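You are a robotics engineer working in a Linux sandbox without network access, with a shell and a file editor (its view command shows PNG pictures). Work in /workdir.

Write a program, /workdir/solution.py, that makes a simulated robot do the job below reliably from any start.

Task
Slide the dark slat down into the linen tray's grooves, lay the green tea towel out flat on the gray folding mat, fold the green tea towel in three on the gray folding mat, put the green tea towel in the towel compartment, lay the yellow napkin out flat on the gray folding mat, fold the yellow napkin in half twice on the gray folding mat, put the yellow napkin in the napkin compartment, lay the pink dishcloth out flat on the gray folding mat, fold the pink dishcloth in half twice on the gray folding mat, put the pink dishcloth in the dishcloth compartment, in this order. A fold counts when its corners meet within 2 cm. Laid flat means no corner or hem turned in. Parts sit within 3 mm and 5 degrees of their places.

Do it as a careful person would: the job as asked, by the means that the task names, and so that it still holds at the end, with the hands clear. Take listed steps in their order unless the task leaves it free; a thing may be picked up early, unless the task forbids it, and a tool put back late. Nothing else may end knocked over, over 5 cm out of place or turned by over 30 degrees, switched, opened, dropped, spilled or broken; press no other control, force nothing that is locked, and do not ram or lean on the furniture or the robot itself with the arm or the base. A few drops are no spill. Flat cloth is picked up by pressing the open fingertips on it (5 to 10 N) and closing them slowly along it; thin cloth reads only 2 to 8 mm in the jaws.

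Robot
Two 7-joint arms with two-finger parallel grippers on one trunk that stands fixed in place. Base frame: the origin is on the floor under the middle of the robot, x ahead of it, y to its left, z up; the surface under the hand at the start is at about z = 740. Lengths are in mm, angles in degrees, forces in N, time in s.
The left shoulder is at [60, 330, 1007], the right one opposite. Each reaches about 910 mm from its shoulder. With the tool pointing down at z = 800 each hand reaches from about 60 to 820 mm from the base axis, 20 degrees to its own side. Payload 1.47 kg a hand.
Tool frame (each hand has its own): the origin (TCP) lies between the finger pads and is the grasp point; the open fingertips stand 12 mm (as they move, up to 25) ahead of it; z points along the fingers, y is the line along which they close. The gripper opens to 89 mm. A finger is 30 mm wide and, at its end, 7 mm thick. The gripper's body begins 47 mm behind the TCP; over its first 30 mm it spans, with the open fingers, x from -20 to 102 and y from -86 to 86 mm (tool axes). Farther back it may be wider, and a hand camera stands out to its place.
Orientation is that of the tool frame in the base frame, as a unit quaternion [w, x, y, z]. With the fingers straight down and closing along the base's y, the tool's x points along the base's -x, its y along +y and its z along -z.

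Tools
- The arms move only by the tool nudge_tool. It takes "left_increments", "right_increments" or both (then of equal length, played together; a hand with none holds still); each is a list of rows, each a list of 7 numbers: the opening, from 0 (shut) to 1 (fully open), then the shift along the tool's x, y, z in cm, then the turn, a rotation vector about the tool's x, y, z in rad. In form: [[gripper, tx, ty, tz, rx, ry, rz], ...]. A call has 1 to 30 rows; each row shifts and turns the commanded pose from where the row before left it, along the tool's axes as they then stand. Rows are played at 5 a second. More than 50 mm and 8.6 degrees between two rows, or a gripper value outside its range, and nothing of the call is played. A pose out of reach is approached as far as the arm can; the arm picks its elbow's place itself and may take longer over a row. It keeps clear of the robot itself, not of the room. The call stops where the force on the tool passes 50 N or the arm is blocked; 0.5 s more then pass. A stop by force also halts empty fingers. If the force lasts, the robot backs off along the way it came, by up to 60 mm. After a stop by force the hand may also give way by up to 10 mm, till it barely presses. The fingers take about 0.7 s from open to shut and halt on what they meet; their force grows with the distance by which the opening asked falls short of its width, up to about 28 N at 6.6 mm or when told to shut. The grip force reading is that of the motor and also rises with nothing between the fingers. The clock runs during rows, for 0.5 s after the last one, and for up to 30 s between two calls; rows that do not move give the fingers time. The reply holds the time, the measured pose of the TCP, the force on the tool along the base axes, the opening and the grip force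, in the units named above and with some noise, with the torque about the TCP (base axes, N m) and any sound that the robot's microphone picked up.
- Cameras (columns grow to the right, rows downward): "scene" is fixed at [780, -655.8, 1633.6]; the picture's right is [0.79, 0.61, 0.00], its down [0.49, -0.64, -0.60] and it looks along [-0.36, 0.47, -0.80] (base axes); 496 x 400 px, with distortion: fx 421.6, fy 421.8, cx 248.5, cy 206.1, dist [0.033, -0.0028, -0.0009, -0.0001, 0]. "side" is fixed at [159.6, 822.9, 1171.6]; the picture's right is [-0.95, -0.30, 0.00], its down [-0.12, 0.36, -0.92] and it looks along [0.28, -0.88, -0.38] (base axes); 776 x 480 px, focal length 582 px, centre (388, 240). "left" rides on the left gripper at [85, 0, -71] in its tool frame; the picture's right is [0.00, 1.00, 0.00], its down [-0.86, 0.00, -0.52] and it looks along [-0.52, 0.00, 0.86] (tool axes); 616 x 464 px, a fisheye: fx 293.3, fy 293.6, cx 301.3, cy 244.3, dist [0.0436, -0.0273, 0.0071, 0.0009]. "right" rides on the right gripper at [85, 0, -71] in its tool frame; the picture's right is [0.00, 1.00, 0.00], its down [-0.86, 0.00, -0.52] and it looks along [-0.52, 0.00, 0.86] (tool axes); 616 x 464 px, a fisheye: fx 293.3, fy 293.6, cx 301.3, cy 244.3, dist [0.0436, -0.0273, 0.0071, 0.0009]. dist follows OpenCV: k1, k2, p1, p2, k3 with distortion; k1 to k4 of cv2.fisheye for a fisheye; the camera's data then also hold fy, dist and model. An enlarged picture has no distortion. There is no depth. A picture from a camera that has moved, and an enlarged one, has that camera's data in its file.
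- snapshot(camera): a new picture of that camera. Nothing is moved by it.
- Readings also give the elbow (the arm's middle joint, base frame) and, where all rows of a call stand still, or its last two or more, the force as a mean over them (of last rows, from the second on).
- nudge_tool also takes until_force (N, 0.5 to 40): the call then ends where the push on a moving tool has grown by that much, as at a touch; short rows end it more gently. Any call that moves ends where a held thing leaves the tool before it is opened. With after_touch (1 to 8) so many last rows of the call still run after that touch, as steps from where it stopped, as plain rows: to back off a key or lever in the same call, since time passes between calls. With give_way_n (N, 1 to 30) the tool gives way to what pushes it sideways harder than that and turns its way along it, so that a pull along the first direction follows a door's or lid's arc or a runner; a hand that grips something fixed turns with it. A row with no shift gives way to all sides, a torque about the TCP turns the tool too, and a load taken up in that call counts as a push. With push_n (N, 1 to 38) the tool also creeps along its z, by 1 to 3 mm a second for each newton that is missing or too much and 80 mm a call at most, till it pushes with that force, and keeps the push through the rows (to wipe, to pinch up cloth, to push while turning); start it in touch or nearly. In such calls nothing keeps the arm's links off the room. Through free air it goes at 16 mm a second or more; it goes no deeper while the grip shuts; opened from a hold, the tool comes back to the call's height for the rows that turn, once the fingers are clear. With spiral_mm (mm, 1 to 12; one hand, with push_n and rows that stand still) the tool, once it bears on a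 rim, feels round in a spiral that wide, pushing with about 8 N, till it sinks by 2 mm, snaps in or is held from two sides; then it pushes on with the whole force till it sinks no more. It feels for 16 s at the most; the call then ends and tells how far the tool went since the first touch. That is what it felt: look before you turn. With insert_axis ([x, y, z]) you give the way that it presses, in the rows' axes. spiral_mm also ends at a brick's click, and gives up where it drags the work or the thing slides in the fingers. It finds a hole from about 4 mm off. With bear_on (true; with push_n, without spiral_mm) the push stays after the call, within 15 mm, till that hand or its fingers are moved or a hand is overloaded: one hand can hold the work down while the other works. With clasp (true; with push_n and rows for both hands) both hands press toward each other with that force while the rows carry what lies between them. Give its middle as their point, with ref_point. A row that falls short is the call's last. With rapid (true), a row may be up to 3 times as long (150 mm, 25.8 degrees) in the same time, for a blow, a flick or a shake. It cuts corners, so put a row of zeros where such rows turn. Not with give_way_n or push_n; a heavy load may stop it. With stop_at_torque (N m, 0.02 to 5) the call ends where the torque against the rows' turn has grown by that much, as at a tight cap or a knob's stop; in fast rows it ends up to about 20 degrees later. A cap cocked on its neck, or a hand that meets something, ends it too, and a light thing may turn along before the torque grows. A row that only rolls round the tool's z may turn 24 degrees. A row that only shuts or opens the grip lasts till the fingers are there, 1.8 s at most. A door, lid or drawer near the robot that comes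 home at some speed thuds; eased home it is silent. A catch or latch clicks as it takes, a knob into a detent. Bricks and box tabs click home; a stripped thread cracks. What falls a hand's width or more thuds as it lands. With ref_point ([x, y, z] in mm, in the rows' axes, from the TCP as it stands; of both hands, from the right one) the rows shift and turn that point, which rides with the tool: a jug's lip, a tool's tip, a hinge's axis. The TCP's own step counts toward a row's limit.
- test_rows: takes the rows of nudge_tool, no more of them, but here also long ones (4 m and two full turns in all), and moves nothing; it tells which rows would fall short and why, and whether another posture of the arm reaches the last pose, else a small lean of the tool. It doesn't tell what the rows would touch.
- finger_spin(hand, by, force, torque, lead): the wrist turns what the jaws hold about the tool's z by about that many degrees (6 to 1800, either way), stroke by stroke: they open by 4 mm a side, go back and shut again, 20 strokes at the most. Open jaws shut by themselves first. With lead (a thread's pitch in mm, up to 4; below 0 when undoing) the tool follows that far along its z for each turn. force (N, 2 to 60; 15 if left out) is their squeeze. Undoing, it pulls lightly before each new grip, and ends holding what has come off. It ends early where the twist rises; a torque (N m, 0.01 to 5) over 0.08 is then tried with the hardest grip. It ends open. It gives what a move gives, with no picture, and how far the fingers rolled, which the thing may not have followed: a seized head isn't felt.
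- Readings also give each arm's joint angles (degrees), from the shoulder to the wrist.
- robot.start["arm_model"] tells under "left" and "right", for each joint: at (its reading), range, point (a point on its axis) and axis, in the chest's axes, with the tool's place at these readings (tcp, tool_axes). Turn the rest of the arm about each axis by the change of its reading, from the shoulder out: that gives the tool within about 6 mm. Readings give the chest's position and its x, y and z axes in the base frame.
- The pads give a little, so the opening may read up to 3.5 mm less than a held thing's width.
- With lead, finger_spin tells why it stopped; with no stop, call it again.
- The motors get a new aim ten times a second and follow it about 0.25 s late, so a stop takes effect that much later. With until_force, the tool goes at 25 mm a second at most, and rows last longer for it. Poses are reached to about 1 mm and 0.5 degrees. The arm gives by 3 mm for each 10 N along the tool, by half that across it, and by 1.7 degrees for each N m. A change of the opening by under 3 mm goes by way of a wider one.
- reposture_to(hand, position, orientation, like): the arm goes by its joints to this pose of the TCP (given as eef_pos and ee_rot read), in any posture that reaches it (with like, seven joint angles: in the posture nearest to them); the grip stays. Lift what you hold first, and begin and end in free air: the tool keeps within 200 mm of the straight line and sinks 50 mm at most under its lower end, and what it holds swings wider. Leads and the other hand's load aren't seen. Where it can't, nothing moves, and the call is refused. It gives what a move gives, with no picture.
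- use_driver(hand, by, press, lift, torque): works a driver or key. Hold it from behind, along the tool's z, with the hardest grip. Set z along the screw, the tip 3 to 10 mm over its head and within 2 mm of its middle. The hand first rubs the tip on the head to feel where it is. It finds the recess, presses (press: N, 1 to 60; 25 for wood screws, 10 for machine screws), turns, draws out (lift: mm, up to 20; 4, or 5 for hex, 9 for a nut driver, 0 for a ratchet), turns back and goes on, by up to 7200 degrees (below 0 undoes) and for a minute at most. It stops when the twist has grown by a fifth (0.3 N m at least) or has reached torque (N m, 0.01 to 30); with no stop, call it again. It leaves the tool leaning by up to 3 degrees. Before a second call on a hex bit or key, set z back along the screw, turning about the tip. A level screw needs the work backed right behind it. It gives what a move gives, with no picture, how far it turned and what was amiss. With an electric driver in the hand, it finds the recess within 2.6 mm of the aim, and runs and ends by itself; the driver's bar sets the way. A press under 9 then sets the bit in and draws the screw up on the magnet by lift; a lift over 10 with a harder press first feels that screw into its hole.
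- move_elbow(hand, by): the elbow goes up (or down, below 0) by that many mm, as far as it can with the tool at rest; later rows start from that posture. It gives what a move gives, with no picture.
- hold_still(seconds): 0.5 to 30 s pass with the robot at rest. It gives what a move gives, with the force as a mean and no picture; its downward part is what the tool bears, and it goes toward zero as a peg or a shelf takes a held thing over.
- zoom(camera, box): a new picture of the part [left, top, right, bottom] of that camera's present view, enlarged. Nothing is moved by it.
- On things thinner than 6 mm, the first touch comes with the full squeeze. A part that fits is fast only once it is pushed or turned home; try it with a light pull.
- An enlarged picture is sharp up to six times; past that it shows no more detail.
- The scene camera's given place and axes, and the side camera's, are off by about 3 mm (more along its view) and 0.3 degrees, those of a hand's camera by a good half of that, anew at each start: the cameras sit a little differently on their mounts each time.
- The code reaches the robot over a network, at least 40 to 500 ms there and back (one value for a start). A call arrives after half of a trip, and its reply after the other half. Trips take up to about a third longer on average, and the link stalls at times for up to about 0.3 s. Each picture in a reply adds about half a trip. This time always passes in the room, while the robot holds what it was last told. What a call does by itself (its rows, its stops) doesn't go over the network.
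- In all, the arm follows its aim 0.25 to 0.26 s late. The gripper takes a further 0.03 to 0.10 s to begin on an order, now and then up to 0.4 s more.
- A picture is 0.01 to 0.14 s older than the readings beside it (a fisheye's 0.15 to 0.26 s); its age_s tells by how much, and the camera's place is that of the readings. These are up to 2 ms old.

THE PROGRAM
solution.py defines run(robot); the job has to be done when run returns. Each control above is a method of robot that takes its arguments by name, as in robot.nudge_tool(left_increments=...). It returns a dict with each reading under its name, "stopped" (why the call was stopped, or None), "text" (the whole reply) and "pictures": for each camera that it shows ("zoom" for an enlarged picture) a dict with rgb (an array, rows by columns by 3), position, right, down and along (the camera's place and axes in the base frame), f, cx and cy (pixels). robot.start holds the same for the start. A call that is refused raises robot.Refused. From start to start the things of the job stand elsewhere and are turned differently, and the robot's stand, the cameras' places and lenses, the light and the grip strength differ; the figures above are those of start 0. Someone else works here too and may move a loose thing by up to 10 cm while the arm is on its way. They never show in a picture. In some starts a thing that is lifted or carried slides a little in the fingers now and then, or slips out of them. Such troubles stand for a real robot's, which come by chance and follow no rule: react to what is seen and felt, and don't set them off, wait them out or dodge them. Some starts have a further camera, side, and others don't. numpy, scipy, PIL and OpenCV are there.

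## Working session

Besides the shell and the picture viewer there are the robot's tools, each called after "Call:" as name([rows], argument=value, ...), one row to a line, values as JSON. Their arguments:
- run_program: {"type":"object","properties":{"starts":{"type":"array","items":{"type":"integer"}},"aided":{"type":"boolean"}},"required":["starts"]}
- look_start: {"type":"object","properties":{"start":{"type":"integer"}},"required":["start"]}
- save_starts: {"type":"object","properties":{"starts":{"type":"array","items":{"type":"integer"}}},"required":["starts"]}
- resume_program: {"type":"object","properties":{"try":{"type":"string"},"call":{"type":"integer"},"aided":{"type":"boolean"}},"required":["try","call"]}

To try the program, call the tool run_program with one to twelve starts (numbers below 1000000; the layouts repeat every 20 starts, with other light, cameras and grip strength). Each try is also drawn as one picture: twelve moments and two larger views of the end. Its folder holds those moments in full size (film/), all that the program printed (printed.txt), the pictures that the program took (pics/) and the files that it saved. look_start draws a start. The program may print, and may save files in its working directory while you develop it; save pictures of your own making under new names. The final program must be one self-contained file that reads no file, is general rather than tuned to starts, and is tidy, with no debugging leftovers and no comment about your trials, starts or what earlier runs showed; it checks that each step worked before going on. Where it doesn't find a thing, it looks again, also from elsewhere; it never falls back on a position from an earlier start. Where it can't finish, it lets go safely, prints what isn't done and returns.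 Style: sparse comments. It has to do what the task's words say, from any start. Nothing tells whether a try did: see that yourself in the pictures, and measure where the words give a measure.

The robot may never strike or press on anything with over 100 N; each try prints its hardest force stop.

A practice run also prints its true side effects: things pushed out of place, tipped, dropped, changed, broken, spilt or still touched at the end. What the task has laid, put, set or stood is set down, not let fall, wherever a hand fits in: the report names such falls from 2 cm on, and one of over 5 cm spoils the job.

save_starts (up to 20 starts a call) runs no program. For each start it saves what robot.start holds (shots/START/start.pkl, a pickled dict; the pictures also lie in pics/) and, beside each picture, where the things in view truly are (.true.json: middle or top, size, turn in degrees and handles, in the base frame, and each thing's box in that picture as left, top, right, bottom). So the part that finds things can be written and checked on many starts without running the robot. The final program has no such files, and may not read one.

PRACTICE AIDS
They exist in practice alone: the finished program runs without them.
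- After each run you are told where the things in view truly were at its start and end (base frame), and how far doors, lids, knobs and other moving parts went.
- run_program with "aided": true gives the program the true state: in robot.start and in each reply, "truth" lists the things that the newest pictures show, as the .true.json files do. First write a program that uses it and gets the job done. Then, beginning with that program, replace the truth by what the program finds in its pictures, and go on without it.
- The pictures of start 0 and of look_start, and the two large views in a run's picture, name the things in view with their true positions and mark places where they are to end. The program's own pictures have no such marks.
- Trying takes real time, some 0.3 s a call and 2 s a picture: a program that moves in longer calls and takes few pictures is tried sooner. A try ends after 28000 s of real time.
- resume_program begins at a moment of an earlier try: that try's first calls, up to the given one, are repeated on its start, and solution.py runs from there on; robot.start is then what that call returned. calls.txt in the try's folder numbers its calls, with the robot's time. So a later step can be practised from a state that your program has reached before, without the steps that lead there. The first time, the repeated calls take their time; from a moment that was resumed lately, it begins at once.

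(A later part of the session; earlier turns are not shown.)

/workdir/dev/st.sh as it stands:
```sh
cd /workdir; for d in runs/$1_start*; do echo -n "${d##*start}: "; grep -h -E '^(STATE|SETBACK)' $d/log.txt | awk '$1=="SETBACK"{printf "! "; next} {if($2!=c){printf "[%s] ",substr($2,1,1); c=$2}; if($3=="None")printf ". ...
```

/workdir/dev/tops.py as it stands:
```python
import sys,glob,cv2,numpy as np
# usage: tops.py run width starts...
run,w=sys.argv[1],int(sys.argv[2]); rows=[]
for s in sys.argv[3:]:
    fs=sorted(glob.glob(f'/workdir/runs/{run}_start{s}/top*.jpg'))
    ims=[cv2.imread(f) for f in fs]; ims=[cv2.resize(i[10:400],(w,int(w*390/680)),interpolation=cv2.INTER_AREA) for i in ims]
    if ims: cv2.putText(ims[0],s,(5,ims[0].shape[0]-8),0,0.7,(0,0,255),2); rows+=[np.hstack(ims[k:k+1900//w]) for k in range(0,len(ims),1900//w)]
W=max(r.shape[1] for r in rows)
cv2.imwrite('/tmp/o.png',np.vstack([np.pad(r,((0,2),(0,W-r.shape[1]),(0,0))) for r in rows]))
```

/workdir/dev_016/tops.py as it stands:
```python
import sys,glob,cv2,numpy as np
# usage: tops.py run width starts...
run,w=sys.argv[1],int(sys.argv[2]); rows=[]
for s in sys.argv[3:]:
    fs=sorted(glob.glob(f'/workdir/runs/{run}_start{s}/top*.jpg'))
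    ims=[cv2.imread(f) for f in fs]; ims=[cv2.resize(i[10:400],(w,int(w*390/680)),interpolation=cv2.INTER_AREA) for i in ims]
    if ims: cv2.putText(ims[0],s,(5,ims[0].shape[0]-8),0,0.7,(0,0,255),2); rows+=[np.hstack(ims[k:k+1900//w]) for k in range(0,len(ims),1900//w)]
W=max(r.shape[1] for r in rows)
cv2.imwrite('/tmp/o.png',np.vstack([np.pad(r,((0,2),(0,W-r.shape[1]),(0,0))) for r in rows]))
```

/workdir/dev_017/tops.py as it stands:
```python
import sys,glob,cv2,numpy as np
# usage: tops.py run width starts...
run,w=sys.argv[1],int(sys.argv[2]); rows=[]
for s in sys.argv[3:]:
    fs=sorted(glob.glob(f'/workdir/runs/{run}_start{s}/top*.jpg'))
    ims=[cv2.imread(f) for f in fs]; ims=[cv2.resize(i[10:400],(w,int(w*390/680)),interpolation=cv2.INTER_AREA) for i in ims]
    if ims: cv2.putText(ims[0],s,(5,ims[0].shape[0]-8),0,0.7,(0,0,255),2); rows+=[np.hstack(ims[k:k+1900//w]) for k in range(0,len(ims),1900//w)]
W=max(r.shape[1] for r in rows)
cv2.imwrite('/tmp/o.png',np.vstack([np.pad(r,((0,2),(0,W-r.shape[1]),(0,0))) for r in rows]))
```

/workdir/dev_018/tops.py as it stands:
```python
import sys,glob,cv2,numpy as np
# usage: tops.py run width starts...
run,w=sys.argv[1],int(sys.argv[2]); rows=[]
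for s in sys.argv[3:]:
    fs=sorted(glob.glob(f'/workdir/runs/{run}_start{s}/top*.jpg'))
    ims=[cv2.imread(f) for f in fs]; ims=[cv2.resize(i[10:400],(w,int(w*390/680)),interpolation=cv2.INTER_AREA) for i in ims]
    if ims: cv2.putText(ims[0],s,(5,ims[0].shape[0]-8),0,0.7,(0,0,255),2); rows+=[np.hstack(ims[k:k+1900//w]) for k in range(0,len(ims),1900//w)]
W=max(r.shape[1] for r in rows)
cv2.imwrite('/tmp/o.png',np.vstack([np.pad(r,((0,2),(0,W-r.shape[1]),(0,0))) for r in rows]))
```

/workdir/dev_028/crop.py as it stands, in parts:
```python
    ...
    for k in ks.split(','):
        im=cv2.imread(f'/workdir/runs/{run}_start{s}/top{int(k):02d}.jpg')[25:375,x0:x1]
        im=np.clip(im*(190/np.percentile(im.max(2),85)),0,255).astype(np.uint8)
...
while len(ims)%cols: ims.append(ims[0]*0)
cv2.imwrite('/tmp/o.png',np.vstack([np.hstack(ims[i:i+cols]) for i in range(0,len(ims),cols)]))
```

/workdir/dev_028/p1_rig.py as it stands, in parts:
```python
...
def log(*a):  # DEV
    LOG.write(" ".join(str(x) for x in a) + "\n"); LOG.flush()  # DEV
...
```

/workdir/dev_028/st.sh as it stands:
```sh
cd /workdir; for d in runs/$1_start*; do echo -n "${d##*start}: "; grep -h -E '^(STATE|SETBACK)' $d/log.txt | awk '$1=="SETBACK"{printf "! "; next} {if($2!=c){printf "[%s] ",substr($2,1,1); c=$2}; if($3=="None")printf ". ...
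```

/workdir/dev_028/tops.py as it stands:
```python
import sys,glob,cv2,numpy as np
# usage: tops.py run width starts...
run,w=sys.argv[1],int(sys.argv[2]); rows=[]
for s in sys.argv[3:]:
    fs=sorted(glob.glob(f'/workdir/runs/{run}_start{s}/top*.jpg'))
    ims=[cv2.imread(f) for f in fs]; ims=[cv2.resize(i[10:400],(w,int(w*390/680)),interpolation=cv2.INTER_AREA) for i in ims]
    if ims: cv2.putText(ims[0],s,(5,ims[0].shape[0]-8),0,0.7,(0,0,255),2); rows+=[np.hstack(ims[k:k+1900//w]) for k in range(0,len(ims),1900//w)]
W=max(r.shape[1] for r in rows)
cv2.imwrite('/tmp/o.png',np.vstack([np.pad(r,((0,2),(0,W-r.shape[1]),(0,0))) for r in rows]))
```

Call:
run_program(starts=[0,2,3,8,11,12,14,17,35,45,1,15])

```text
start 0: the program ran to its end; ended at 396 s after 186 calls; force stops 1, the hardest at 50 N; side effects: none; picture: runs/035_start0/film.png
truly, at the start (base frame, mm): dark slat middle [469.0, -489.0, 773.0], turned -6.0 degrees; green tea towel middle [374.0, -418.0, 758.0]; gray folding mat top [401.0, -70.0, 743.0], turned -90.0 degrees; towel compartment top [652.0, -314.0, 746.0], turned -90.0 degrees; yellow napkin middle [387.0, 293.0, 759.0]; napkin compartment top [652.0, -53.0, 746.0], turned -90.0 degrees; pink dishcloth middle [540.0, 346.0, 756.0]; dishcloth compartment top [652.0, 131.0, 746.0], turned -90.0 degrees; linen tray middle [652.0, -130.0, 761.0], turned -90.0 degrees; slat stand middle [469.0, -489.0, 751.0], turned -6.0 degrees
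truly, at the end (base frame, mm): dark slat middle [469.0, -489.0, 773.0], turned -6.0 degrees; green tea towel middle [374.0, -418.0, 758.0]; gray folding mat top [401.0, -70.0, 743.0], turned -90.0 degrees; towel compartment top [652.0, -314.0, 746.0], turned -90.0 degrees; yellow napkin middle [387.0, 293.0, 759.0]; napkin compartment top [652.0, -53.0, 746.0], turned -90.0 degrees; pink dishcloth middle [443.0, -61.0, 748.0]; dishcloth compartment top [652.0, 131.0, 746.0], turned -90.0 degrees; slat stand middle [469.0, -489.0, 751.0], turned -6.0 degrees; linen tray middle [652.0, -130.0, 761.0], turned -90.0 degrees
122 pink stopped in row 14 (left hand): the held thing left the tool; the comma
306 pink stopped in row 6 (right hand): the force on the tool passed its limit 
Not done: folding and putting away the pink dishcloth

start 2: the program ran to its end; ended at 400 s after 199 calls; force stops 0; side effects: none; picture: runs/035_start2/film.png
truly, at the start (base frame, mm): dark slat middle [499.0, -445.0, 773.0], turned -2.0 degrees; green tea towel middle [374.0, -418.0, 758.0]; gray folding mat top [401.0, -70.0, 743.0], turned -90.0 degrees; towel compartment top [652.0, -314.0, 746.0], turned -90.0 degrees; yellow napkin middle [387.0, 293.0, 759.0]; napkin compartment top [652.0, -53.0, 746.0], turned -90.0 degrees; pink dishcloth middle [540.0, 346.0, 756.0]; dishcloth compartment top [652.0, 131.0, 746.0], turned -90.0 degrees; linen tray middle [652.0, -130.0, 761.0], turned -90.0 degrees; slat stand middle [499.0, -445.0, 751.0], turned -2.0 degrees
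truly, at the end (base frame, mm): dark slat middle [499.0, -445.0, 773.0], turned -2.0 degrees; green tea towel middle [374.0, -418.0, 758.0]; gray folding mat top [401.0, -70.0, 743.0], turned -90.0 degrees; towel compartment top [652.0, -314.0, 746.0], turned -90.0 degrees; yellow napkin middle [493.0, -31.0, 751.0]; napkin compartment top [652.0, -53.0, 746.0], turned -90.0 degrees; pink dishcloth middle [541.0, 347.0, 756.0]; dishcloth compartment top [652.0, 131.0, 746.0], turned -90.0 degrees; slat stand middle [499.0, -445.0, 751.0], turned -2.0 degrees; linen tray middle [652.0, -130.0, 761.0], turned -90.0 degrees
Not done: folding and putting away the yellow napkin

start 3: the program ran to its end; ended at 401 s after 182 calls; force stops 1, the hardest at 50 N; side effects: none; picture: runs/035_start3/film.png
truly, at the start (base frame, mm): dark slat middle [469.0, -459.0, 773.0], turned 10.0 degrees; green tea towel middle [374.0, -418.0, 758.0]; gray folding mat top [401.0, -70.0, 743.0], turned -90.0 degrees; towel compartment top [652.0, -314.0, 746.0], turned -90.0 degrees; yellow napkin middle [387.0, 293.0, 759.0]; napkin compartment top [652.0, -53.0, 746.0], turned -90.0 degrees; pink dishcloth middle [540.0, 346.0, 756.0]; dishcloth compartment top [652.0, 131.0, 746.0], turned -90.0 degrees; linen tray middle [652.0, -130.0, 761.0], turned -90.0 degrees
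truly, at the end (base frame, mm): dark slat middle [469.0, -459.0, 773.0], turned 10.0 degrees; green tea towel middle [374.0, -418.0, 758.0]; gray folding mat top [401.0, -70.0, 743.0], turned -90.0 degrees; towel compartment top [652.0, -314.0, 746.0], turned -90.0 degrees; yellow napkin middle [401.0, -2.0, 746.0]; napkin compartment top [652.0, -53.0, 746.0], turned -90.0 degrees; pink dishcloth middle [541.0, 347.0, 755.0]; dishcloth compartment top [652.0, 131.0, 746.0], turned -90.0 degrees; slat stand middle [469.0, -459.0, 751.0], turned 10.0 degrees; linen tray middle [652.0, -130.0, 761.0], turned -90.0 degrees
261 yellow stopped in row 4 (left hand): the held thing left the tool; the comman
385 yellow stopped in row 4 (right hand): the force on the tool passed its limit 
Not done: folding and putting away the yellow napkin

start 8: the program ran to its end; ended at 392 s after 191 calls; force stops 0; side effects: none; picture: runs/035_start8/film.png
truly, at the start (base frame, mm): dark slat middle [491.0, -445.0, 773.0], turned -8.0 degrees; green tea towel middle [374.0, -418.0, 758.0]; gray folding mat top [401.0, -70.0, 743.0], turned -90.0 degrees; towel compartment top [652.0, -314.0, 746.0], turned -90.0 degrees; yellow napkin middle [387.0, 293.0, 759.0]; napkin compartment top [652.0, -53.0, 746.0], turned -90.0 degrees; pink dishcloth middle [540.0, 346.0, 756.0]; dishcloth compartment top [652.0, 131.0, 746.0], turned -90.0 degrees; linen tray middle [652.0, -130.0, 761.0], turned -90.0 degrees; slat stand middle [491.0, -445.0, 751.0], turned -8.0 degrees
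truly, at the end (base frame, mm): dark slat middle [491.0, -445.0, 773.0], turned -8.0 degrees; green tea towel middle [374.0, -418.0, 758.0]; gray folding mat top [401.0, -70.0, 743.0], turned -90.0 degrees; towel compartment top [652.0, -314.0, 746.0], turned -90.0 degrees; yellow napkin middle [403.0, -17.0, 746.0]; napkin compartment top [652.0, -53.0, 746.0], turned -90.0 degrees; pink dishcloth middle [541.0, 347.0, 756.0]; dishcloth compartment top [652.0, 131.0, 746.0], turned -90.0 degrees; slat stand middle [491.0, -445.0, 751.0], turned -8.0 degrees; linen tray middle [652.0, -130.0, 761.0], turned -90.0 degrees
114 yellow a hand could not get to its place
138 yellow stopped in row 3 (left hand): the arm was blocked (arm near the other 
Not done: folding and putting away the yellow napkin

start 11: the program ran to its end; ended at 397 s after 161 calls; force stops 0; side effects: none; picture: runs/035_start11/film.png
truly, at the start (base frame, mm): dark slat middle [491.0, -431.0, 773.0], turned -7.0 degrees; green tea towel middle [374.0, -418.0, 758.0]; gray folding mat top [401.0, -70.0, 743.0], turned -90.0 degrees; towel compartment top [652.0, -314.0, 746.0], turned -90.0 degrees; yellow napkin middle [387.0, 293.0, 759.0]; napkin compartment top [652.0, -53.0, 746.0], turned -90.0 degrees; pink dishcloth middle [540.0, 346.0, 756.0]; dishcloth compartment top [652.0, 131.0, 746.0], turned -90.0 degrees; linen tray middle [652.0, -130.0, 761.0], turned -90.0 degrees; slat stand middle [491.0, -431.0, 751.0], turned -7.0 degrees
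truly, at the end (base frame, mm): dark slat middle [491.0, -431.0, 773.0], turned -7.0 degrees; green tea towel middle [374.0, -418.0, 758.0]; gray folding mat top [401.0, -70.0, 743.0], turned -90.0 degrees; towel compartment top [652.0, -314.0, 746.0], turned -90.0 degrees; yellow napkin middle [387.0, 293.0, 759.0]; napkin compartment top [652.0, -53.0, 746.0], turned -90.0 degrees; pink dishcloth middle [409.0, -1.0, 745.0]; dishcloth compartment top [652.0, 131.0, 746.0], turned -90.0 degrees; slat stand middle [491.0, -431.0, 751.0], turned -7.0 degrees; linen tray middle [652.0, -130.0, 761.0], turned -90.0 degrees
Not done: folding and putting away the pink dishcloth

start 12: the program ran to its end; ended at 386 s after 196 calls; force stops 0; side effects: none; picture: runs/035_start12/film.png
truly, at the start (base frame, mm): dark slat middle [479.0, -466.0, 773.0], turned -20.0 degrees; green tea towel middle [374.0, -418.0, 758.0]; gray folding mat top [401.0, -70.0, 743.0], turned -90.0 degrees; towel compartment top [652.0, -314.0, 746.0], turned -90.0 degrees; yellow napkin middle [387.0, 293.0, 759.0]; napkin compartment top [652.0, -53.0, 746.0], turned -90.0 degrees; pink dishcloth middle [541.0, 346.0, 756.0]; dishcloth compartment top [652.0, 131.0, 746.0], turned -90.0 degrees; linen tray middle [652.0, -130.0, 761.0], turned -90.0 degrees; slat stand middle [479.0, -466.0, 751.0], turned -20.0 degrees
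truly, at the end (base frame, mm): dark slat middle [479.0, -466.0, 773.0], turned -20.0 degrees; green tea towel middle [374.0, -418.0, 758.0]; gray folding mat top [401.0, -70.0, 743.0], turned -90.0 degrees; towel compartment top [652.0, -314.0, 746.0], turned -90.0 degrees; yellow napkin middle [387.0, 293.0, 759.0]; napkin compartment top [652.0, -53.0, 746.0], turned -90.0 degrees; pink dishcloth middle [376.0, 21.0, 745.0]; dishcloth compartment top [652.0, 131.0, 746.0], turned -90.0 degrees; slat stand middle [479.0, -466.0, 751.0], turned -20.0 degrees; linen tray middle [652.0, -130.0, 761.0], turned -90.0 degrees
196 pink stopped in row 3 (left hand): the held thing left the tool; the comman
288 pink a hand could not get to its place
Not done: folding and putting away the pink dishcloth

start 14: the program ran to its end; ended at 399 s after 207 calls; force stops 0; side effects: none; picture: runs/035_start14/film.png
truly, at the start (base frame, mm): dark slat middle [489.0, -424.0, 773.0], turned 16.0 degrees; green tea towel middle [374.0, -418.0, 758.0]; gray folding mat top [401.0, -70.0, 743.0], turned -90.0 degrees; towel compartment top [652.0, -314.0, 746.0], turned -90.0 degrees; yellow napkin middle [387.0, 293.0, 759.0]; napkin compartment top [652.0, -53.0, 746.0], turned -90.0 degrees; pink dishcloth middle [540.0, 346.0, 756.0]; dishcloth compartment top [652.0, 131.0, 746.0], turned -90.0 degrees; slat stand middle [489.0, -424.0, 751.0], turned 16.0 degrees; linen tray middle [652.0, -130.0, 761.0], turned -90.0 degrees
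truly, at the end (base frame, mm): dark slat middle [489.0, -424.0, 773.0], turned 16.0 degrees; green tea towel middle [374.0, -418.0, 758.0]; gray folding mat top [401.0, -70.0, 743.0], turned -90.0 degrees; towel compartment top [652.0, -314.0, 746.0], turned -90.0 degrees; yellow napkin middle [387.0, 293.0, 759.0]; napkin compartment top [652.0, -53.0, 746.0], turned -90.0 degrees; pink dishcloth middle [397.0, -1.0, 752.0]; dishcloth compartment top [652.0, 131.0, 746.0], turned -90.0 degrees; slat stand middle [489.0, -424.0, 751.0], turned 16.0 degrees; linen tray middle [652.0, -130.0, 761.0], turned -90.0 degrees
239 pink stopped in row 4 (left hand): the arm was blocked (arm near the other 
Not done: folding and putting away the pink dishcloth

start 17: the program ran to its end; ended at 389 s after 190 calls; force stops 0; side effects: none; picture: runs/035_start17/film.png
truly, at the start (base frame, mm): dark slat middle [499.0, -447.0, 773.0], turned 1.0 degrees; green tea towel middle [374.0, -418.0, 758.0]; gray folding mat top [401.0, -70.0, 743.0], turned -90.0 degrees; towel compartment top [652.0, -314.0, 746.0], turned -90.0 degrees; yellow napkin middle [387.0, 293.0, 759.0]; napkin compartment top [652.0, -53.0, 746.0], turned -90.0 degrees; pink dishcloth middle [540.0, 346.0, 756.0]; dishcloth compartment top [652.0, 131.0, 746.0], turned -90.0 degrees; linen tray middle [652.0, -130.0, 761.0], turned -90.0 degrees; slat stand middle [499.0, -447.0, 751.0], turned 1.0 degrees
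truly, at the end (base frame, mm): dark slat middle [499.0, -447.0, 773.0], turned 1.0 degrees; green tea towel middle [374.0, -418.0, 758.0]; gray folding mat top [401.0, -70.0, 743.0], turned -90.0 degrees; towel compartment top [652.0, -314.0, 746.0], turned -90.0 degrees; yellow napkin middle [403.0, -3.0, 747.0]; napkin compartment top [652.0, -53.0, 746.0], turned -90.0 degrees; pink dishcloth middle [541.0, 347.0, 756.0]; dishcloth compartment top [652.0, 131.0, 746.0], turned -90.0 degrees; slat stand middle [499.0, -447.0, 751.0], turned 1.0 degrees; linen tray middle [652.0, -130.0, 761.0], turned -90.0 degrees
Not done: folding and putting away the yellow napkin

start 35: the program ran to its end; ended at 405 s after 189 calls; force stops 0; side effects: none; picture: runs/035_start35/film.png
truly, at the start (base frame, mm): dark slat middle [489.0, -475.0, 773.0], turned 33.0 degrees; green tea towel middle [374.0, -418.0, 758.0]; gray folding mat top [401.0, -70.0, 743.0], turned -90.0 degrees; towel compartment top [652.0, -314.0, 746.0], turned -90.0 degrees; yellow napkin middle [387.0, 293.0, 759.0]; napkin compartment top [652.0, -53.0, 746.0], turned -90.0 degrees; pink dishcloth middle [540.0, 346.0, 756.0]; dishcloth compartment top [652.0, 131.0, 746.0], turned -90.0 degrees; linen tray middle [652.0, -130.0, 761.0], turned -90.0 degrees; slat stand middle [489.0, -475.0, 751.0], turned 33.0 degrees
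truly, at the end (base frame, mm): dark slat middle [489.0, -475.0, 773.0], turned 33.0 degrees; green tea towel middle [374.0, -418.0, 758.0]; gray folding mat top [401.0, -70.0, 743.0], turned -90.0 degrees; towel compartment top [652.0, -314.0, 746.0], turned -90.0 degrees; yellow napkin middle [387.0, 293.0, 759.0]; napkin compartment top [652.0, -53.0, 746.0], turned -90.0 degrees; pink dishcloth middle [392.0, -14.0, 746.0]; dishcloth compartment top [652.0, 131.0, 746.0], turned -90.0 degrees; slat stand middle [489.0, -475.0, 751.0], turned 33.0 degrees; linen tray middle [652.0, -130.0, 761.0], turned -90.0 degrees
Not done: folding and putting away the pink dishcloth

start 45: the program ran to its end; ended at 409 s after 198 calls; force stops 1, the hardest at 50 N; side effects: none; picture: runs/035_start45/film.png
truly, at the start (base frame, mm): dark slat middle [477.0, -496.0, 773.0], turned -18.0 degrees; green tea towel middle [374.0, -418.0, 758.0]; gray folding mat top [401.0, -70.0, 743.0], turned -90.0 degrees; towel compartment top [652.0, -314.0, 746.0], turned -90.0 degrees; yellow napkin middle [387.0, 293.0, 759.0]; napkin compartment top [652.0, -53.0, 746.0], turned -90.0 degrees; pink dishcloth middle [540.0, 346.0, 756.0]; dishcloth compartment top [652.0, 131.0, 746.0], turned -90.0 degrees; linen tray middle [652.0, -130.0, 761.0], turned -90.0 degrees; slat stand middle [477.0, -496.0, 751.0], turned -18.0 degrees
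truly, at the end (base frame, mm): dark slat middle [477.0, -496.0, 773.0], turned -18.0 degrees; green tea towel middle [374.0, -418.0, 758.0]; gray folding mat top [401.0, -70.0, 743.0], turned -90.0 degrees; towel compartment top [652.0, -314.0, 746.0], turned -90.0 degrees; yellow napkin middle [387.0, 293.0, 759.0]; napkin compartment top [652.0, -53.0, 746.0], turned -90.0 degrees; pink dishcloth middle [403.0, -25.0, 746.0]; dishcloth compartment top [652.0, 131.0, 746.0], turned -90.0 degrees; slat stand middle [477.0, -496.0, 751.0], turned -18.0 degrees; linen tray middle [652.0, -130.0, 761.0], turned -90.0 degrees
268 pink stopped in row 6 (right hand): the force on the tool passed its limit 
341 pink stopped in row 3 (right hand): the held thing left the tool; the comma
Not done: folding and putting away the pink dishcloth

start 1: the program ran to its end; ended at 394 s after 160 calls; force stops 0; side effects: none; picture: runs/035_start1/film.png
truly, at the start (base frame, mm): dark slat middle [500.0, -452.0, 773.0], turned 17.0 degrees; green tea towel middle [374.0, -418.0, 758.0]; gray folding mat top [401.0, -70.0, 743.0], turned -90.0 degrees; towel compartment top [652.0, -314.0, 746.0], turned -90.0 degrees; yellow napkin middle [387.0, 293.0, 759.0]; napkin compartment top [652.0, -53.0, 746.0], turned -90.0 degrees; pink dishcloth middle [540.0, 346.0, 756.0]; dishcloth compartment top [652.0, 131.0, 746.0], turned -90.0 degrees; linen tray middle [652.0, -130.0, 761.0], turned -90.0 degrees; slat stand middle [500.0, -452.0, 751.0], turned 17.0 degrees
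truly, at the end (base frame, mm): dark slat middle [500.0, -452.0, 773.0], turned 17.0 degrees; green tea towel middle [419.0, -43.0, 757.0]; gray folding mat top [401.0, -70.0, 743.0], turned -90.0 degrees; towel compartment top [652.0, -314.0, 746.0], turned -90.0 degrees; yellow napkin middle [386.0, 294.0, 759.0]; napkin compartment top [652.0, -53.0, 746.0], turned -90.0 degrees; pink dishcloth middle [540.0, 346.0, 756.0]; dishcloth compartment top [652.0, 131.0, 746.0], turned -90.0 degrees; slat stand middle [500.0, -452.0, 751.0], turned 17.0 degrees; linen tray middle [652.0, -130.0, 761.0], turned -90.0 degrees
Not done: folding and putting away the green tea towel

start 15: the program ran to its end; ended at 403 s after 194 calls; force stops 0; side effects: none; picture: runs/035_start15/film.png
truly, at the start (base frame, mm): dark slat middle [489.0, -475.0, 773.0], turned 33.0 degrees; green tea towel middle [374.0, -418.0, 758.0]; gray folding mat top [401.0, -70.0, 743.0], turned -90.0 degrees; towel compartment top [652.0, -314.0, 746.0], turned -90.0 degrees; yellow napkin middle [387.0, 293.0, 759.0]; napkin compartment top [652.0, -53.0, 746.0], turned -90.0 degrees; pink dishcloth middle [540.0, 346.0, 756.0]; dishcloth compartment top [652.0, 131.0, 746.0], turned -90.0 degrees; linen tray middle [652.0, -130.0, 761.0], turned -90.0 degrees; slat stand middle [489.0, -475.0, 751.0], turned 33.0 degrees
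truly, at the end (base frame, mm): dark slat middle [489.0, -475.0, 773.0], turned 33.0 degrees; green tea towel middle [649.0, -321.0, 752.0]; gray folding mat top [401.0, -70.0, 743.0], turned -90.0 degrees; towel compartment top [652.0, -314.0, 746.0], turned -90.0 degrees; yellow napkin middle [387.0, 293.0, 759.0]; napkin compartment top [652.0, -53.0, 746.0], turned -90.0 degrees; pink dishcloth middle [540.0, 346.0, 756.0]; dishcloth compartment top [652.0, 131.0, 746.0], turned -90.0 degrees; slat stand middle [489.0, -475.0, 751.0], turned 33.0 degrees; linen tray middle [652.0, -130.0, 761.0], turned -90.0 degrees
74 green stopped in row 4 (right hand): the held thing left the tool; the comma
149 green stopped in row 7 (left hand): the held thing left the tool; the comman
394 done en tea towel
Not done: folding and putting away the yellow napkin
```

```bash
cd /workdir; ls runs | tail -3; bash dev/st.sh 035; for d in runs/035_start*; do echo "== ${d##*start} $(grep VAR $d/log.txt)"; grep -h -E '^(EXCESS|STATE [a-z]+ [0-9]|SAVE [0-9]+ (crease|edge))' $d/log.txt | sed 's/EXCESS//; s/STATE/S/; s/SAVE/#/' | tr -s ' ' | tr '\n' ';'; echo; done
```

```text
035_start35
035_start45
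035_start8
0: [p] .....! .........! .... end 393
1: [g] ........... 0@316  1@336 .. end 389
11: [p] .............. end 392
12: [p] .... 0@106  1@124 ...! .....! .... end 383
14: [p] ...... 0@149  1@167 ...! .. 0@297 .. 0@360  1@377 . end 396
15: [g] ...! ..! ....... 0@347  1@367  2@394 [y] . end 400
17: [y] ... 0@87  1@105 ... 0@205  1@226 ..... 0@368  1@386  end 386
2: [y] .. 0@62  1@79 ............. end 397
3: [y] ........ 0@228 .! ....! . end 397
35: [p] ..... 0@127  1@147 .......... end 401
45: [p] .............! ...! ... end 406
8: [y] ... 0@85  1@102 ! .! .. 0@208 ... 0@300 .. 0@369 . end 389
== 0 VAR {'cloth': 'pink', 'f1': 18, 'f2': 22}

== 1 VAR {'cloth': 'green', 'f1': 18, 'f2': 22}
S green 0 316;# 11 crease; 1 [ 6.1 0.6 11.9 11.3];S green 1 336;# 12 edge 14; stow [ 17.3 115.2 12.9 -57.5]; 1 [ 17.3 115.2 12.9 -57.5];
== 11 VAR {'cloth': 'pink', 'f1': 18, 'f2': 28}

== 12 VAR {'cloth': 'pink', 'f1': 9, 'f2': 22}
S pink 0 106;# 4 crease; 1 [4.4 4.2 5.4 7.4];S pink 1 124;# 5 crease; 2 [62.3 -3.5 17.8 35.7]; 1 [ -63.1 -3.5 -107.6 35.7];
== 14 VAR {'cloth': 'pink', 'f1': 9, 'f2': 22}
S pink 0 149;# 6 crease; 1 [10. 6.7 0.1 3.1];S pink 1 167;# 7 crease; 2 [42.6 4.3 19.4 19.2]; 1 [ -82.3 4.3 -105.6 19.2];S pink 0 297;# 13 crease; 1 [ 8.1 16.4 9.2 2. ];S pink 0 360;# 16 crease; 1 [4. 4.2 4.1 1.5];S pink 1 377;# 17 crease; 2 [28.1 0.1 26. 29.2]; 1 [-9.800e+01 1.000e-01 -1.002e+02 2.920e+01];
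== 15 VAR {'cloth': 'green', 'f1': 18, 'f2': 28}
S green 0 347;# 12 crease; 1 [ 6.2 -1.4 6.2 9.2];S green 1 367;# 13 edge 17; stow [-1.7 0.2 3. 0.2];S green 2 394;
== 17 VAR {'cloth': 'yellow', 'f1': 18, 'f2': 22}
S yellow 0 87;# 3 crease; 1 [-2.3 -9. 7.3 -6.7];S yellow 1 105;# 4 crease; 2 [ 55.6 29.4 -12.3 12.9]; 1 [ -77.2 29.4 -145.1 12.9];S yellow 0 205;# 8 crease; 1 [ 0.8 -10.8 11.4 -10.5];S yellow 1 226;# 9 crease; 2 [ 19.5 -15.7 19.5 27.6]; 1 [-111.5 -15.7 -111.6 27.6];S yellow 0 368;# 15 crease; 1 [ 11.9 -12.3 -0.7 -3.8];S yellow 1 386;
== 2 VAR {'cloth': 'yellow', 'f1': 18, 'f2': 22}
S yellow 0 62;# 2 crease; 1 [10.3 6.4 2.5 -0.1];S yellow 1 79;# 3 crease; 2 [23.6 21.2 28.5 4.1]; 1 [-107.9 21.2 -103. 4.1];
== 3 VAR {'cloth': 'yellow', 'f1': 9, 'f2': 28}
S yellow 0 228;# 8 crease; 1 [ 4.7 -15.2 10.7 17.9];
== 35 VAR {'cloth': 'pink', 'f1': 9, 'f2': 28}
S pink 0 127;# 5 crease; 1 [ 4.5 8.9 2.5 -11.2];S pink 1 147;# 6 crease; 2 [17.9 8.3 10.2 3.1]; 1 [-109.8 8.3 -117.5 3.1];
== 45 VAR {'cloth': 'pink', 'f1': 18, 'f2': 28}

== 8 VAR {'cloth': 'yellow', 'f1': 9, 'f2': 28}
S yellow 0 85;# 3 crease; 1 [ 12.1 -12.2 1.6 10.2];S yellow 1 102;# 4 crease; 2 [ 92.9 7.5 122.6 -9.2]; 1 [-39. 7.5 -9.3 -9.2];S yellow 0 208;# 8 crease; 1 [ 7.7 15.6 7.3 -7.3];S yellow 0 300;# 12 crease; 1 [ 7.9 4.8 4.6 -14.5];S yellow 0 369;# 15 crease; 1 [ 7.2 15.1 1.7 -12.5];
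```

```bash
cd /workdir; cat > dev/crop2.py <<'EOF'
import sys,cv2,numpy as np,re
# crop2.py run cols size half s:k,k ... : crops centred on the cloth
run,cols,size,half=sys.argv[1],int(sys.argv[2]),int(sys.argv[3]),int(sys.argv[4]); ims=[]
for a in sys.argv[5:]:
    s,ks=a.split(':')
    for k in ks.split(','):
        im=cv2.imread(f'/workdir/runs/{run}_start{s}/top{int(k):02d}.jpg')
        f=im.astype(float)+4; sat=(np.abs(np.log(f[...,2]/f[...,1]))+np.abs(np.log(f[...,0]/f[...,1]))>0.35); sat[:60]=0; sat[350:]=0; sat[:,:120]=0; sat[:,590:]=0
        r,c=[int(np.median(v)) if len(v) else 200 for v in np.nonzero(sat)]
        im=np.pad(im,((300,300),(300,300),(0,0)))[r+300-half:r+300+half,c+300-half:c+300+half]
        im=np.clip(im*(200/np.percentile(im.max(2),92)),0,255).astype(np.uint8)
        im=cv2.resize(im,(size,size),interpolation=cv2.INTER_CUBIC if size>2*half else cv2.INTER_AREA); cv2.putText(im,f'{s} {k}',(5,size-8),0,0.6,(0,255,255),2); ims.append(im)
while len(ims)%cols: ims.append(ims[0]*0)
cv2.imwrite('/tmp/o.png',np.vstack([np.hstack(ims[i:i+cols]) for i in range(0,len(ims),cols)]))
EOF
python3 dev/crop2.py 035 6 315 145 12:5,6 14:7,8,17,18 17:4,5,9,10 2:3,4 35:6,7 8:4,5; for s in 12 14 17 2 35 8; do awk '/^STATE [a-z]+ 1/{f=1} /^LOOK/{f=0} f' runs/035_start$s/log.txt | head -12 | cut -c1-260 | grep -v STATE | sed -n '3,8p'; echo; done | head -24
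```

```text
  128.1 n7 l [411, 35, 743, 271, 0, -6, 56] err [1.7, 0.2, 0.4, 0.3] F [-1.3, 0.8, 4.8] w 56.6 q [25, 17, 13, 135, 2, 25, 127] | r [412, -53, 743, -269, 0, 6, 56] err [2.8, -1.1, 1.7, -0.1] F [0.0, -0.2, 1.7] w 56.6 q [44, 16, -7, 136, 15, 25, 113] 
  129.2 n3 l [411, 35, 743, 271, 0, -6, 56] err [1.7, 0.2, 0.4, 0.3] F [-1.6, 1.0, 4.9] w 56.6 q [25, 17, 13, 135, 2, 25, 127] | r [412, -53, 741, -269, 0, 6, 56] err [3.0, -1.0, 3.3, -0.1] F [-0.5, -0.8, 4.7] w 56.9 q [44, 16, -7, 136, 15, 26, 113] 
PRESS [('left', np.float64(4.9)), ('right', np.float64(4.7))]
  131.4 n8 l [411, 33, 741, 271, 0, -6, 0] err [2.6, 0.6, 5.4, 0.4] F [-1.0, 4.0, 15.1] w 9.3 q [24, 17, 14, 135, 2, 24, 127] | r [412, -51, 739, -269, 0, 6, 0] err [3.0, -0.8, 8.1, -0.2] F [-4.0, -4.5, 14.6] w 9.0 q [44, 15, -6, 136, 15, 26, 113] 
PINCH [('left', 9.3), ('right', 9.0)]
  132.7 n3 l [411, 35, 871, 271, 0, -6, 0] err [-1.8, -0.0, -1.8, 0.3] F [0.2, -0.4, 0.0] w 3.5 q [24, 0, 14, 131, 6, 45, 125] | r [412, -53, 871, -269, 0, 6, 0] err [2.1, 0.5, 2.5, -0.1] F [0.3, 0.3, -0.4] w 8.8 q [45, -1, -9, 132, 6, 46, 121] 

  172.0 n7 l [410, 31, 743, 270, 0, -8, 56] err [-1.1, 0.4, 1.4, -0.1] F [0.2, -0.2, 0.0] w 55.6 q [12, 18, 25, 136, -2, 23, 128] | r [409, -55, 743, -270, 0, 8, 56] err [0.4, 0.6, 1.3, -0.1] F [-0.9, -1.1, 6.0] w 55.9 q [42, 14, -5, 138, 19, 24, 111] 
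  173.2 n3 l [410, 31, 741, 270, 0, -8, 56] err [-1.0, 0.4, 2.7, -0.1] F [-0.6, 0.3, 2.7] w 56.1 q [13, 18, 25, 136, -3, 23, 128] | r [409, -55, 743, -270, 0, 8, 56] err [0.4, 0.6, 1.3, -0.1] F [-1.3, -1.0, 5.8] w 55.9 q [42, 14, -5, 138, 19, 24, 111] 
PRESS [('left', np.float64(2.7)), ('right', np.float64(5.8))]
  175.5 n8 l [410, 29, 739, 270, 0, -8, 0] err [2.4, -1.4, 7.7, -0.1] F [-0.7, 2.0, 11.8] w 3.7 q [13, 18, 24, 135, -3, 23, 129] | r [409, -53, 742, -270, 0, 8, 0] err [2.4, 1.8, 5.8, -0.3] F [-3.0, -3.7, 17.6] w 9.5 q [43, 14, -5, 138, 19, 24, 111] 
PINCH [('left', 3.7), ('right', 9.5)]
  176.7 n3 l [410, 31, 871, 270, 0, -8, 0] err [-1.8, -0.8, 0.0, -0.1] F [0.0, -3.5, 0.1] w 3.3 q [9, 0, 29, 131, 9, 45, 121] | r [409, -55, 871, -270, 0, 8, 0] err [0.6, 1.1, -1.9, -0.1] F [-0.5, 3.3, -0.1] w 9.5 q [43, -2, -8, 134, 9, 44, 120] 

  111.0 n7 l [411, 41, 743, 271, 0, -8, 56] err [-1.8, 0.7, 0.5, -0.0] F [-0.2, -0.0, 1.0] w 56.1 q [63, 17, -24, 136, 30, 26, 105] | r [413, -40, 743, -269, 0, 8, 56] err [1.0, 0.8, 0.6, 0.1] F [-0.5, -0.2, 2.9] w 56.3 q [33, 16, 5, 136, 13, 24, 114] 
  112.3 n3 l [411, 41, 741, 271, 0, -8, 56] err [-1.3, 0.7, 2.2, -0.0] F [-1.1, 1.0, 6.4] w 56.4 q [63, 17, -23, 136, 30, 26, 105] | r [413, -40, 743, -269, 0, 8, 56] err [1.0, 0.8, 0.6, 0.1] F [-0.0, -0.4, 3.3] w 56.3 q [33, 16, 5, 136, 13, 24, 114] 
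PRESS [('left', np.float64(6.4)), ('right', np.float64(3.3))]
  114.7 n8 l [411, 39, 740, 271, 0, -8, 0] err [2.9, 0.7, 7.0, 0.1] F [-0.2, 4.7, 15.4] w 8.0 q [62, 17, -23, 136, 30, 25, 105] | r [413, -38, 741, -269, 0, 8, 0] err [0.5, 1.0, 5.8, -0.3] F [-3.4, -3.3, 12.5] w 3.9 q [33, 16, 5, 136, 13, 23, 115] 
PINCH [('left', 8.0), ('right', 3.9)]
  116.0 n3 l [411, 41, 873, 271, 0, -8, 0] err [-1.4, -0.8, -2.5, -0.3] F [-0.1, -1.9, -0.6] w 2.3 q [66, -1, -29, 132, 8, 44, 123] | r [413, -40, 873, -269, 0, 8, 0] err [-0.4, -1.9, -2.9, -0.2] F [-0.1, 2.7, 0.1] w 2.1 q [33, -1, 3, 132, 10, 44, 119] 

  83.4 n7 l [413, 36, 743, 268, 0, -6, 56] err [-0.3, 1.4, 0.2, 0.0] F [-0.5, 0.0, 2.0] w 56.4 q [62, 18, -23, 134, 26, 28, 105] | r [409, -55, 743, -272, 0, 6, 56] err [1.7, 0.8, 1.3, -0.2] F [-0.1, 0.1, 0.2] w 55.6 q [4, 17, 31, 137, -10, 24, 135] 
  84.6 n3 l [413, 36, 743, 268, 0, -6, 56] err [-0.4, 1.4, 0.2, 0.0] F [-1.0, -0.1, 2.4] w 56.4 q [62, 18, -23, 134, 26, 28, 105] | r [409, -55, 741, -272, 0, 6, 56] err [1.7, 0.9, 2.8, -0.2] F [0.0, -0.7, 2.1] w 55.9 q [4, 18, 31, 137, -10, 24, 135] 
PRESS [('left', np.float64(2.4)), ('right', np.float64(2.1))][ WARN:0@0.245] global loadsave.cpp:275 findDecoder imread_('/workdir/runs/035_start14/top18.jpg'): can't open/read file: check file path/integrity
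Traceback (most recent call last):
  File "/workdir/dev/crop2.py", line 8, in <module>
    f=im.astype(float)+4; sat=(np.abs(np.log(f[...,2]/f[...,1]))+np.abs(np.log(f[...,0]/f[...,1]))>0.35); sat[:60]=0; sat[350:]=0; sat[:,:120]=0; sat[:,590:]=0
      ^^^^^^^^^
AttributeError: 'NoneType' object has no attribute 'astype'
```

View /tmp/o.png

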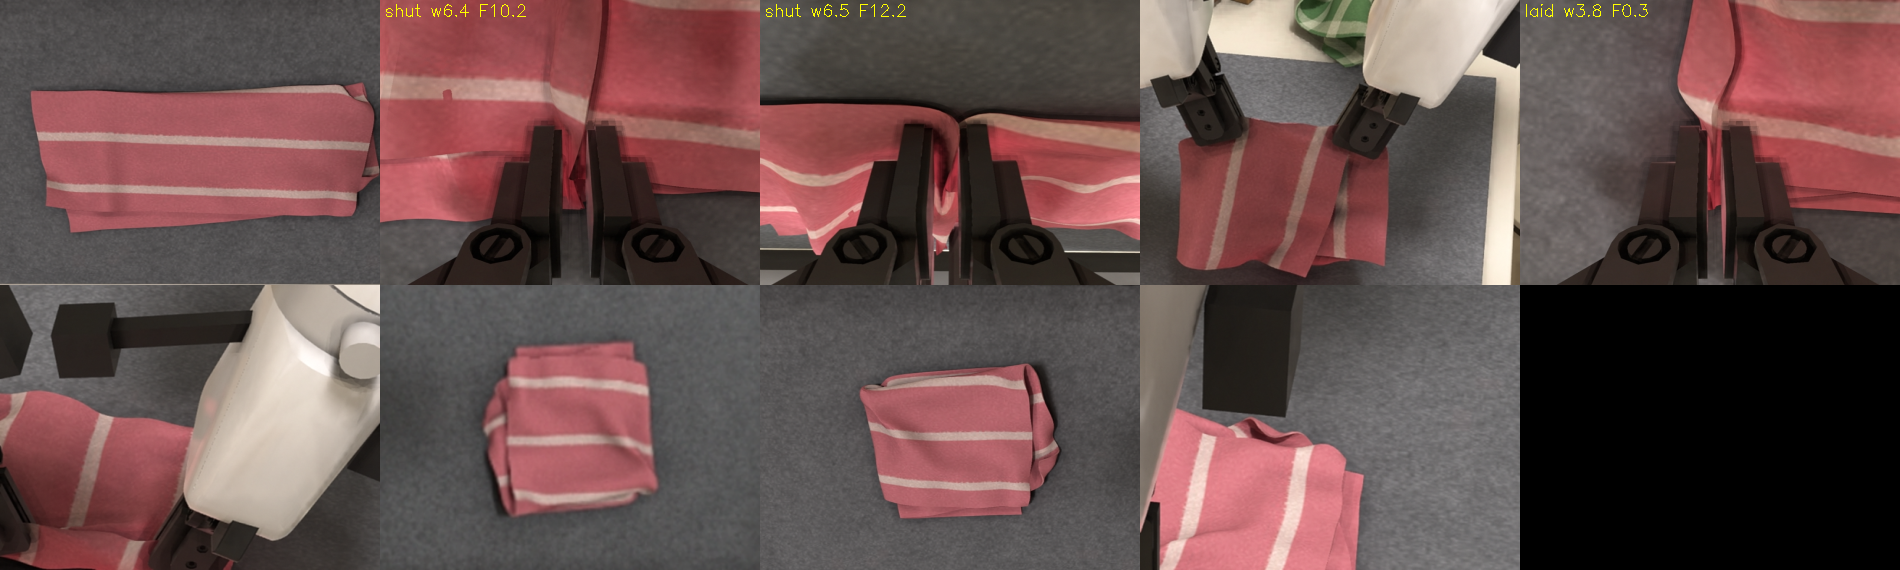

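```bash
cd /workdir; python3 dev/crop2.py 035 5 380 150 12:5,6 14:7,8 17:4,5,9,10 2:3,4 35:6,7 8:4,5
```

```text
(no output)
```

View /tmp/o.png

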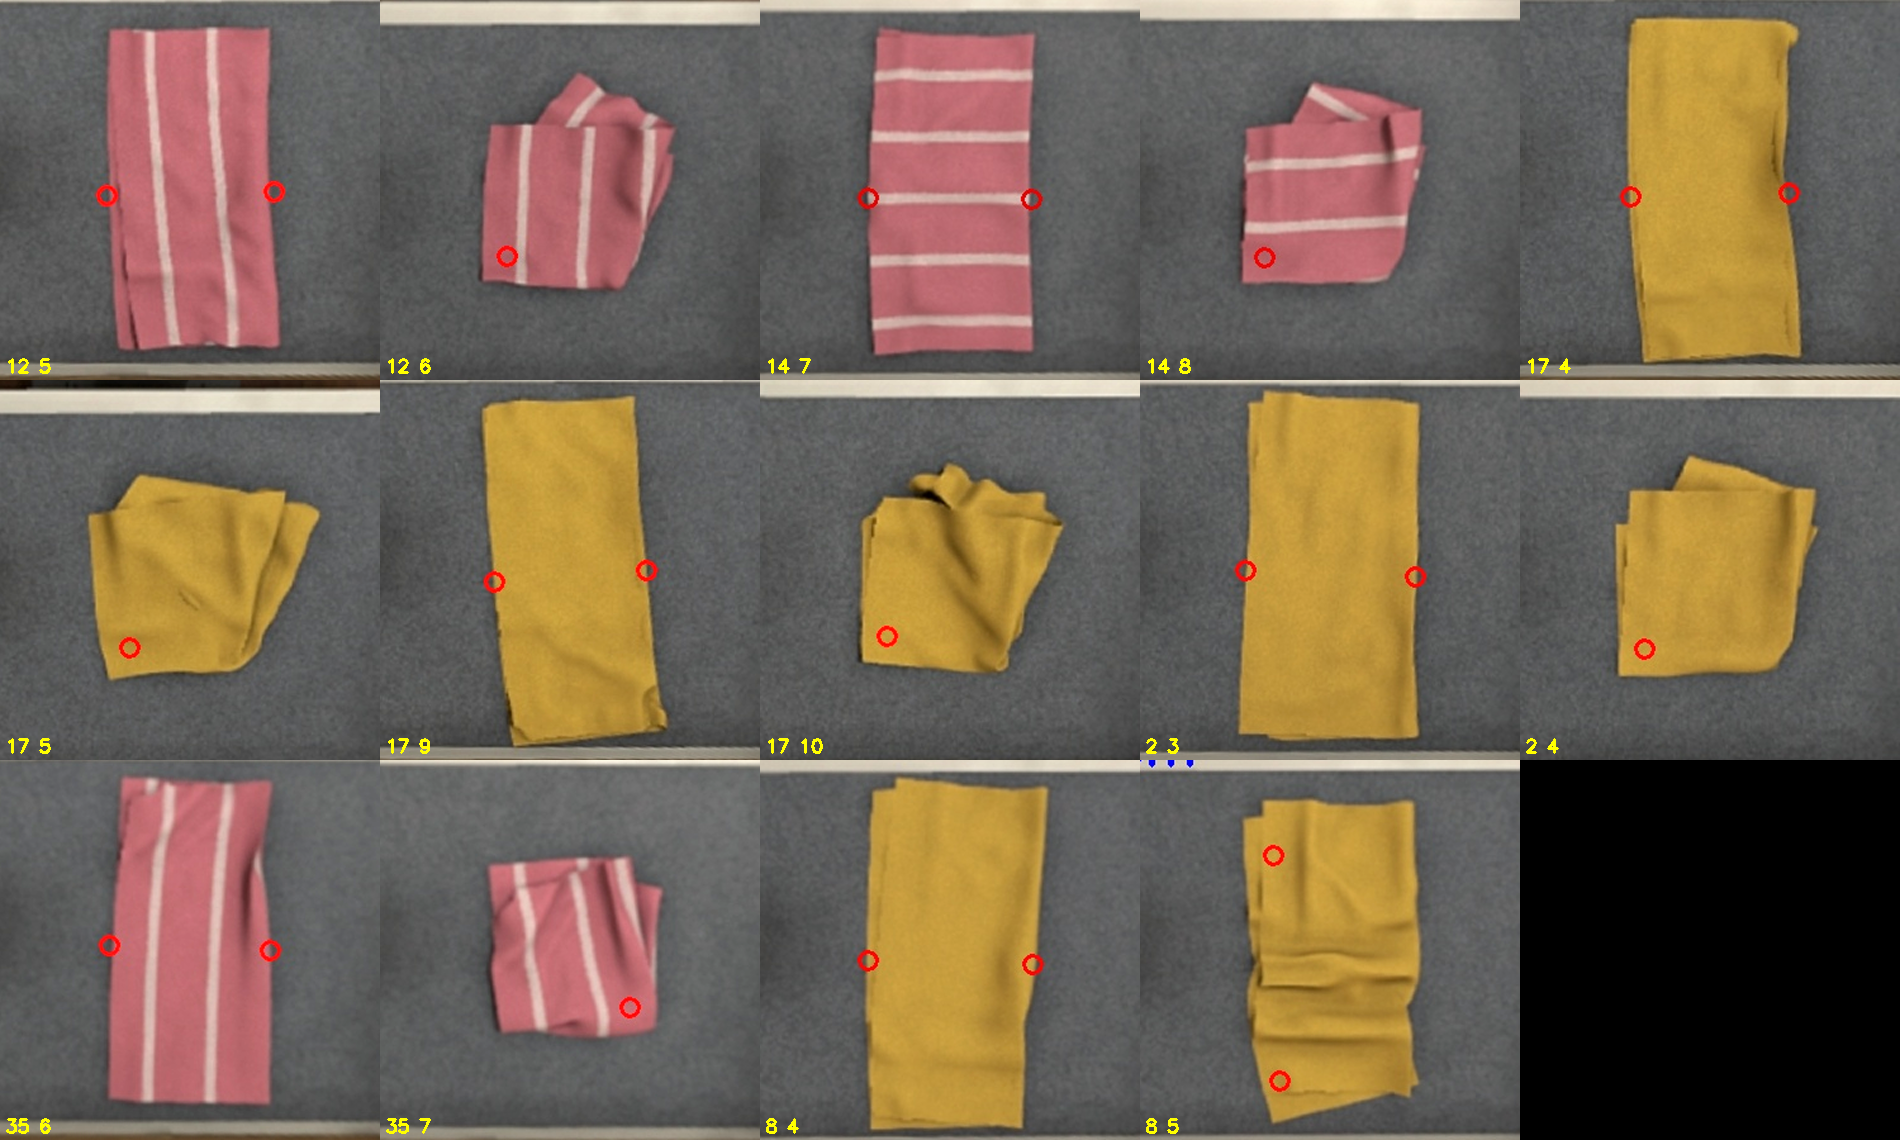

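```bash
cd /workdir; python3 dev/tops.py 035 270 0 11 45; for s in 0 11 45; do grep -h -E '^(LOOK|SAVE|STRETCH|PINCH|SETB)' runs/035_start$s/log.txt | awk '/^LOOK/{printf "\n%d ", $4/655.36} /^SAVE/{printf "#%s %s %s %s ", $2,$3,$4,$5} /^STRETCH/{printf "S%s w%s/%s", $2,$4,$5} /^SETB/{printf " !"}' | tr '\n' '|'; echo; echo; done
```

```text
|26 #0 drag   |45 #1 1.1 0 hem S169 w2.2/3.2|51 #2 0.9 179 hem S203 w2.9/3.6|62 #3 0.9 179 hem S236 w2.3/2.5|45 #4 drag    !|30 |27 #5 drag   |54 #6 1.1 0 hem S158 w2.7/4.0|78 #7 1.7 179 hem S177 w2.6/2.1|96 #8 rub 23  |97 #9 1.9 0 hem S178 w2.6/2.6|97 #10 rub 23  |97 #11 1.8 0 hem S178 w3.0/2.9|97 #12 rub 21  |97 #13 1.7 0 hem  !|91 #14 2.1 0 hem S179 w2.4/2.0|94 #15 1.4 0 hem S166 w3.4/2.3|88 #16 1.2 0 hem S138 w2.7/2.8|77 

|26 #0 drag   |41 #1 0.6 0 diag S198 w2.6/3.3|58 #2 1.5 179 hem S165 w2.6/2.8|93 #3 1.9 0 hem S166 w2.6/2.7|93 #4 1.5 0 hem S165 w2.7/2.5|95 #5 1.7 0 hem S166 w2.1/2.6|90 #6 1.8 0 hem S178 w2.5/2.7|96 #7 1.7 0 hem S168 w2.7/2.6|94 #8 1.7 0 hem S165 w2.5/2.7|95 #9 1.8 0 hem S178 w2.9/2.6|96 #10 1.8 0 hem S165 w2.1/2.6|94 #11 1.8 0 hem S178 w2.9/2.4|95 #12 1.8 0 hem S165 w2.9/2.3|95 

|26 #0 drag   |47 #1 0.7 179 hem S143 w2.8/2.6|82 #2 1.7 0 hem S178 w2.9/2.5|97 #3 1.9 0 hem S177 w2.7/2.5|97 #4 1.8 0 hem S178 w2.8/2.9|96 #5 rub 22  |94 #6 1.9 0 hem S178 w2.3/2.6|96 #7 1.9 0 hem S177 w2.9/2.3|96 #8 rub 24  |95 #9 1.9 0 hem S178 w2.7/2.7|96 #10 1.8 0 hem S178 w2.4/2.8|96 #11 rub 24  |96 #12 1.8 0 hem  !|90 #13 2.1 0 hem S165 w2.8/2.0|95 #14 1.8 0 hem S181 w2.8/2.4|95 #15 1.8 0 hem  !|85 #16 1.3 0 hem S177 w2.4/2.8|95 #17 1.9 0 hem S152 w2.6/2.4|94 
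```

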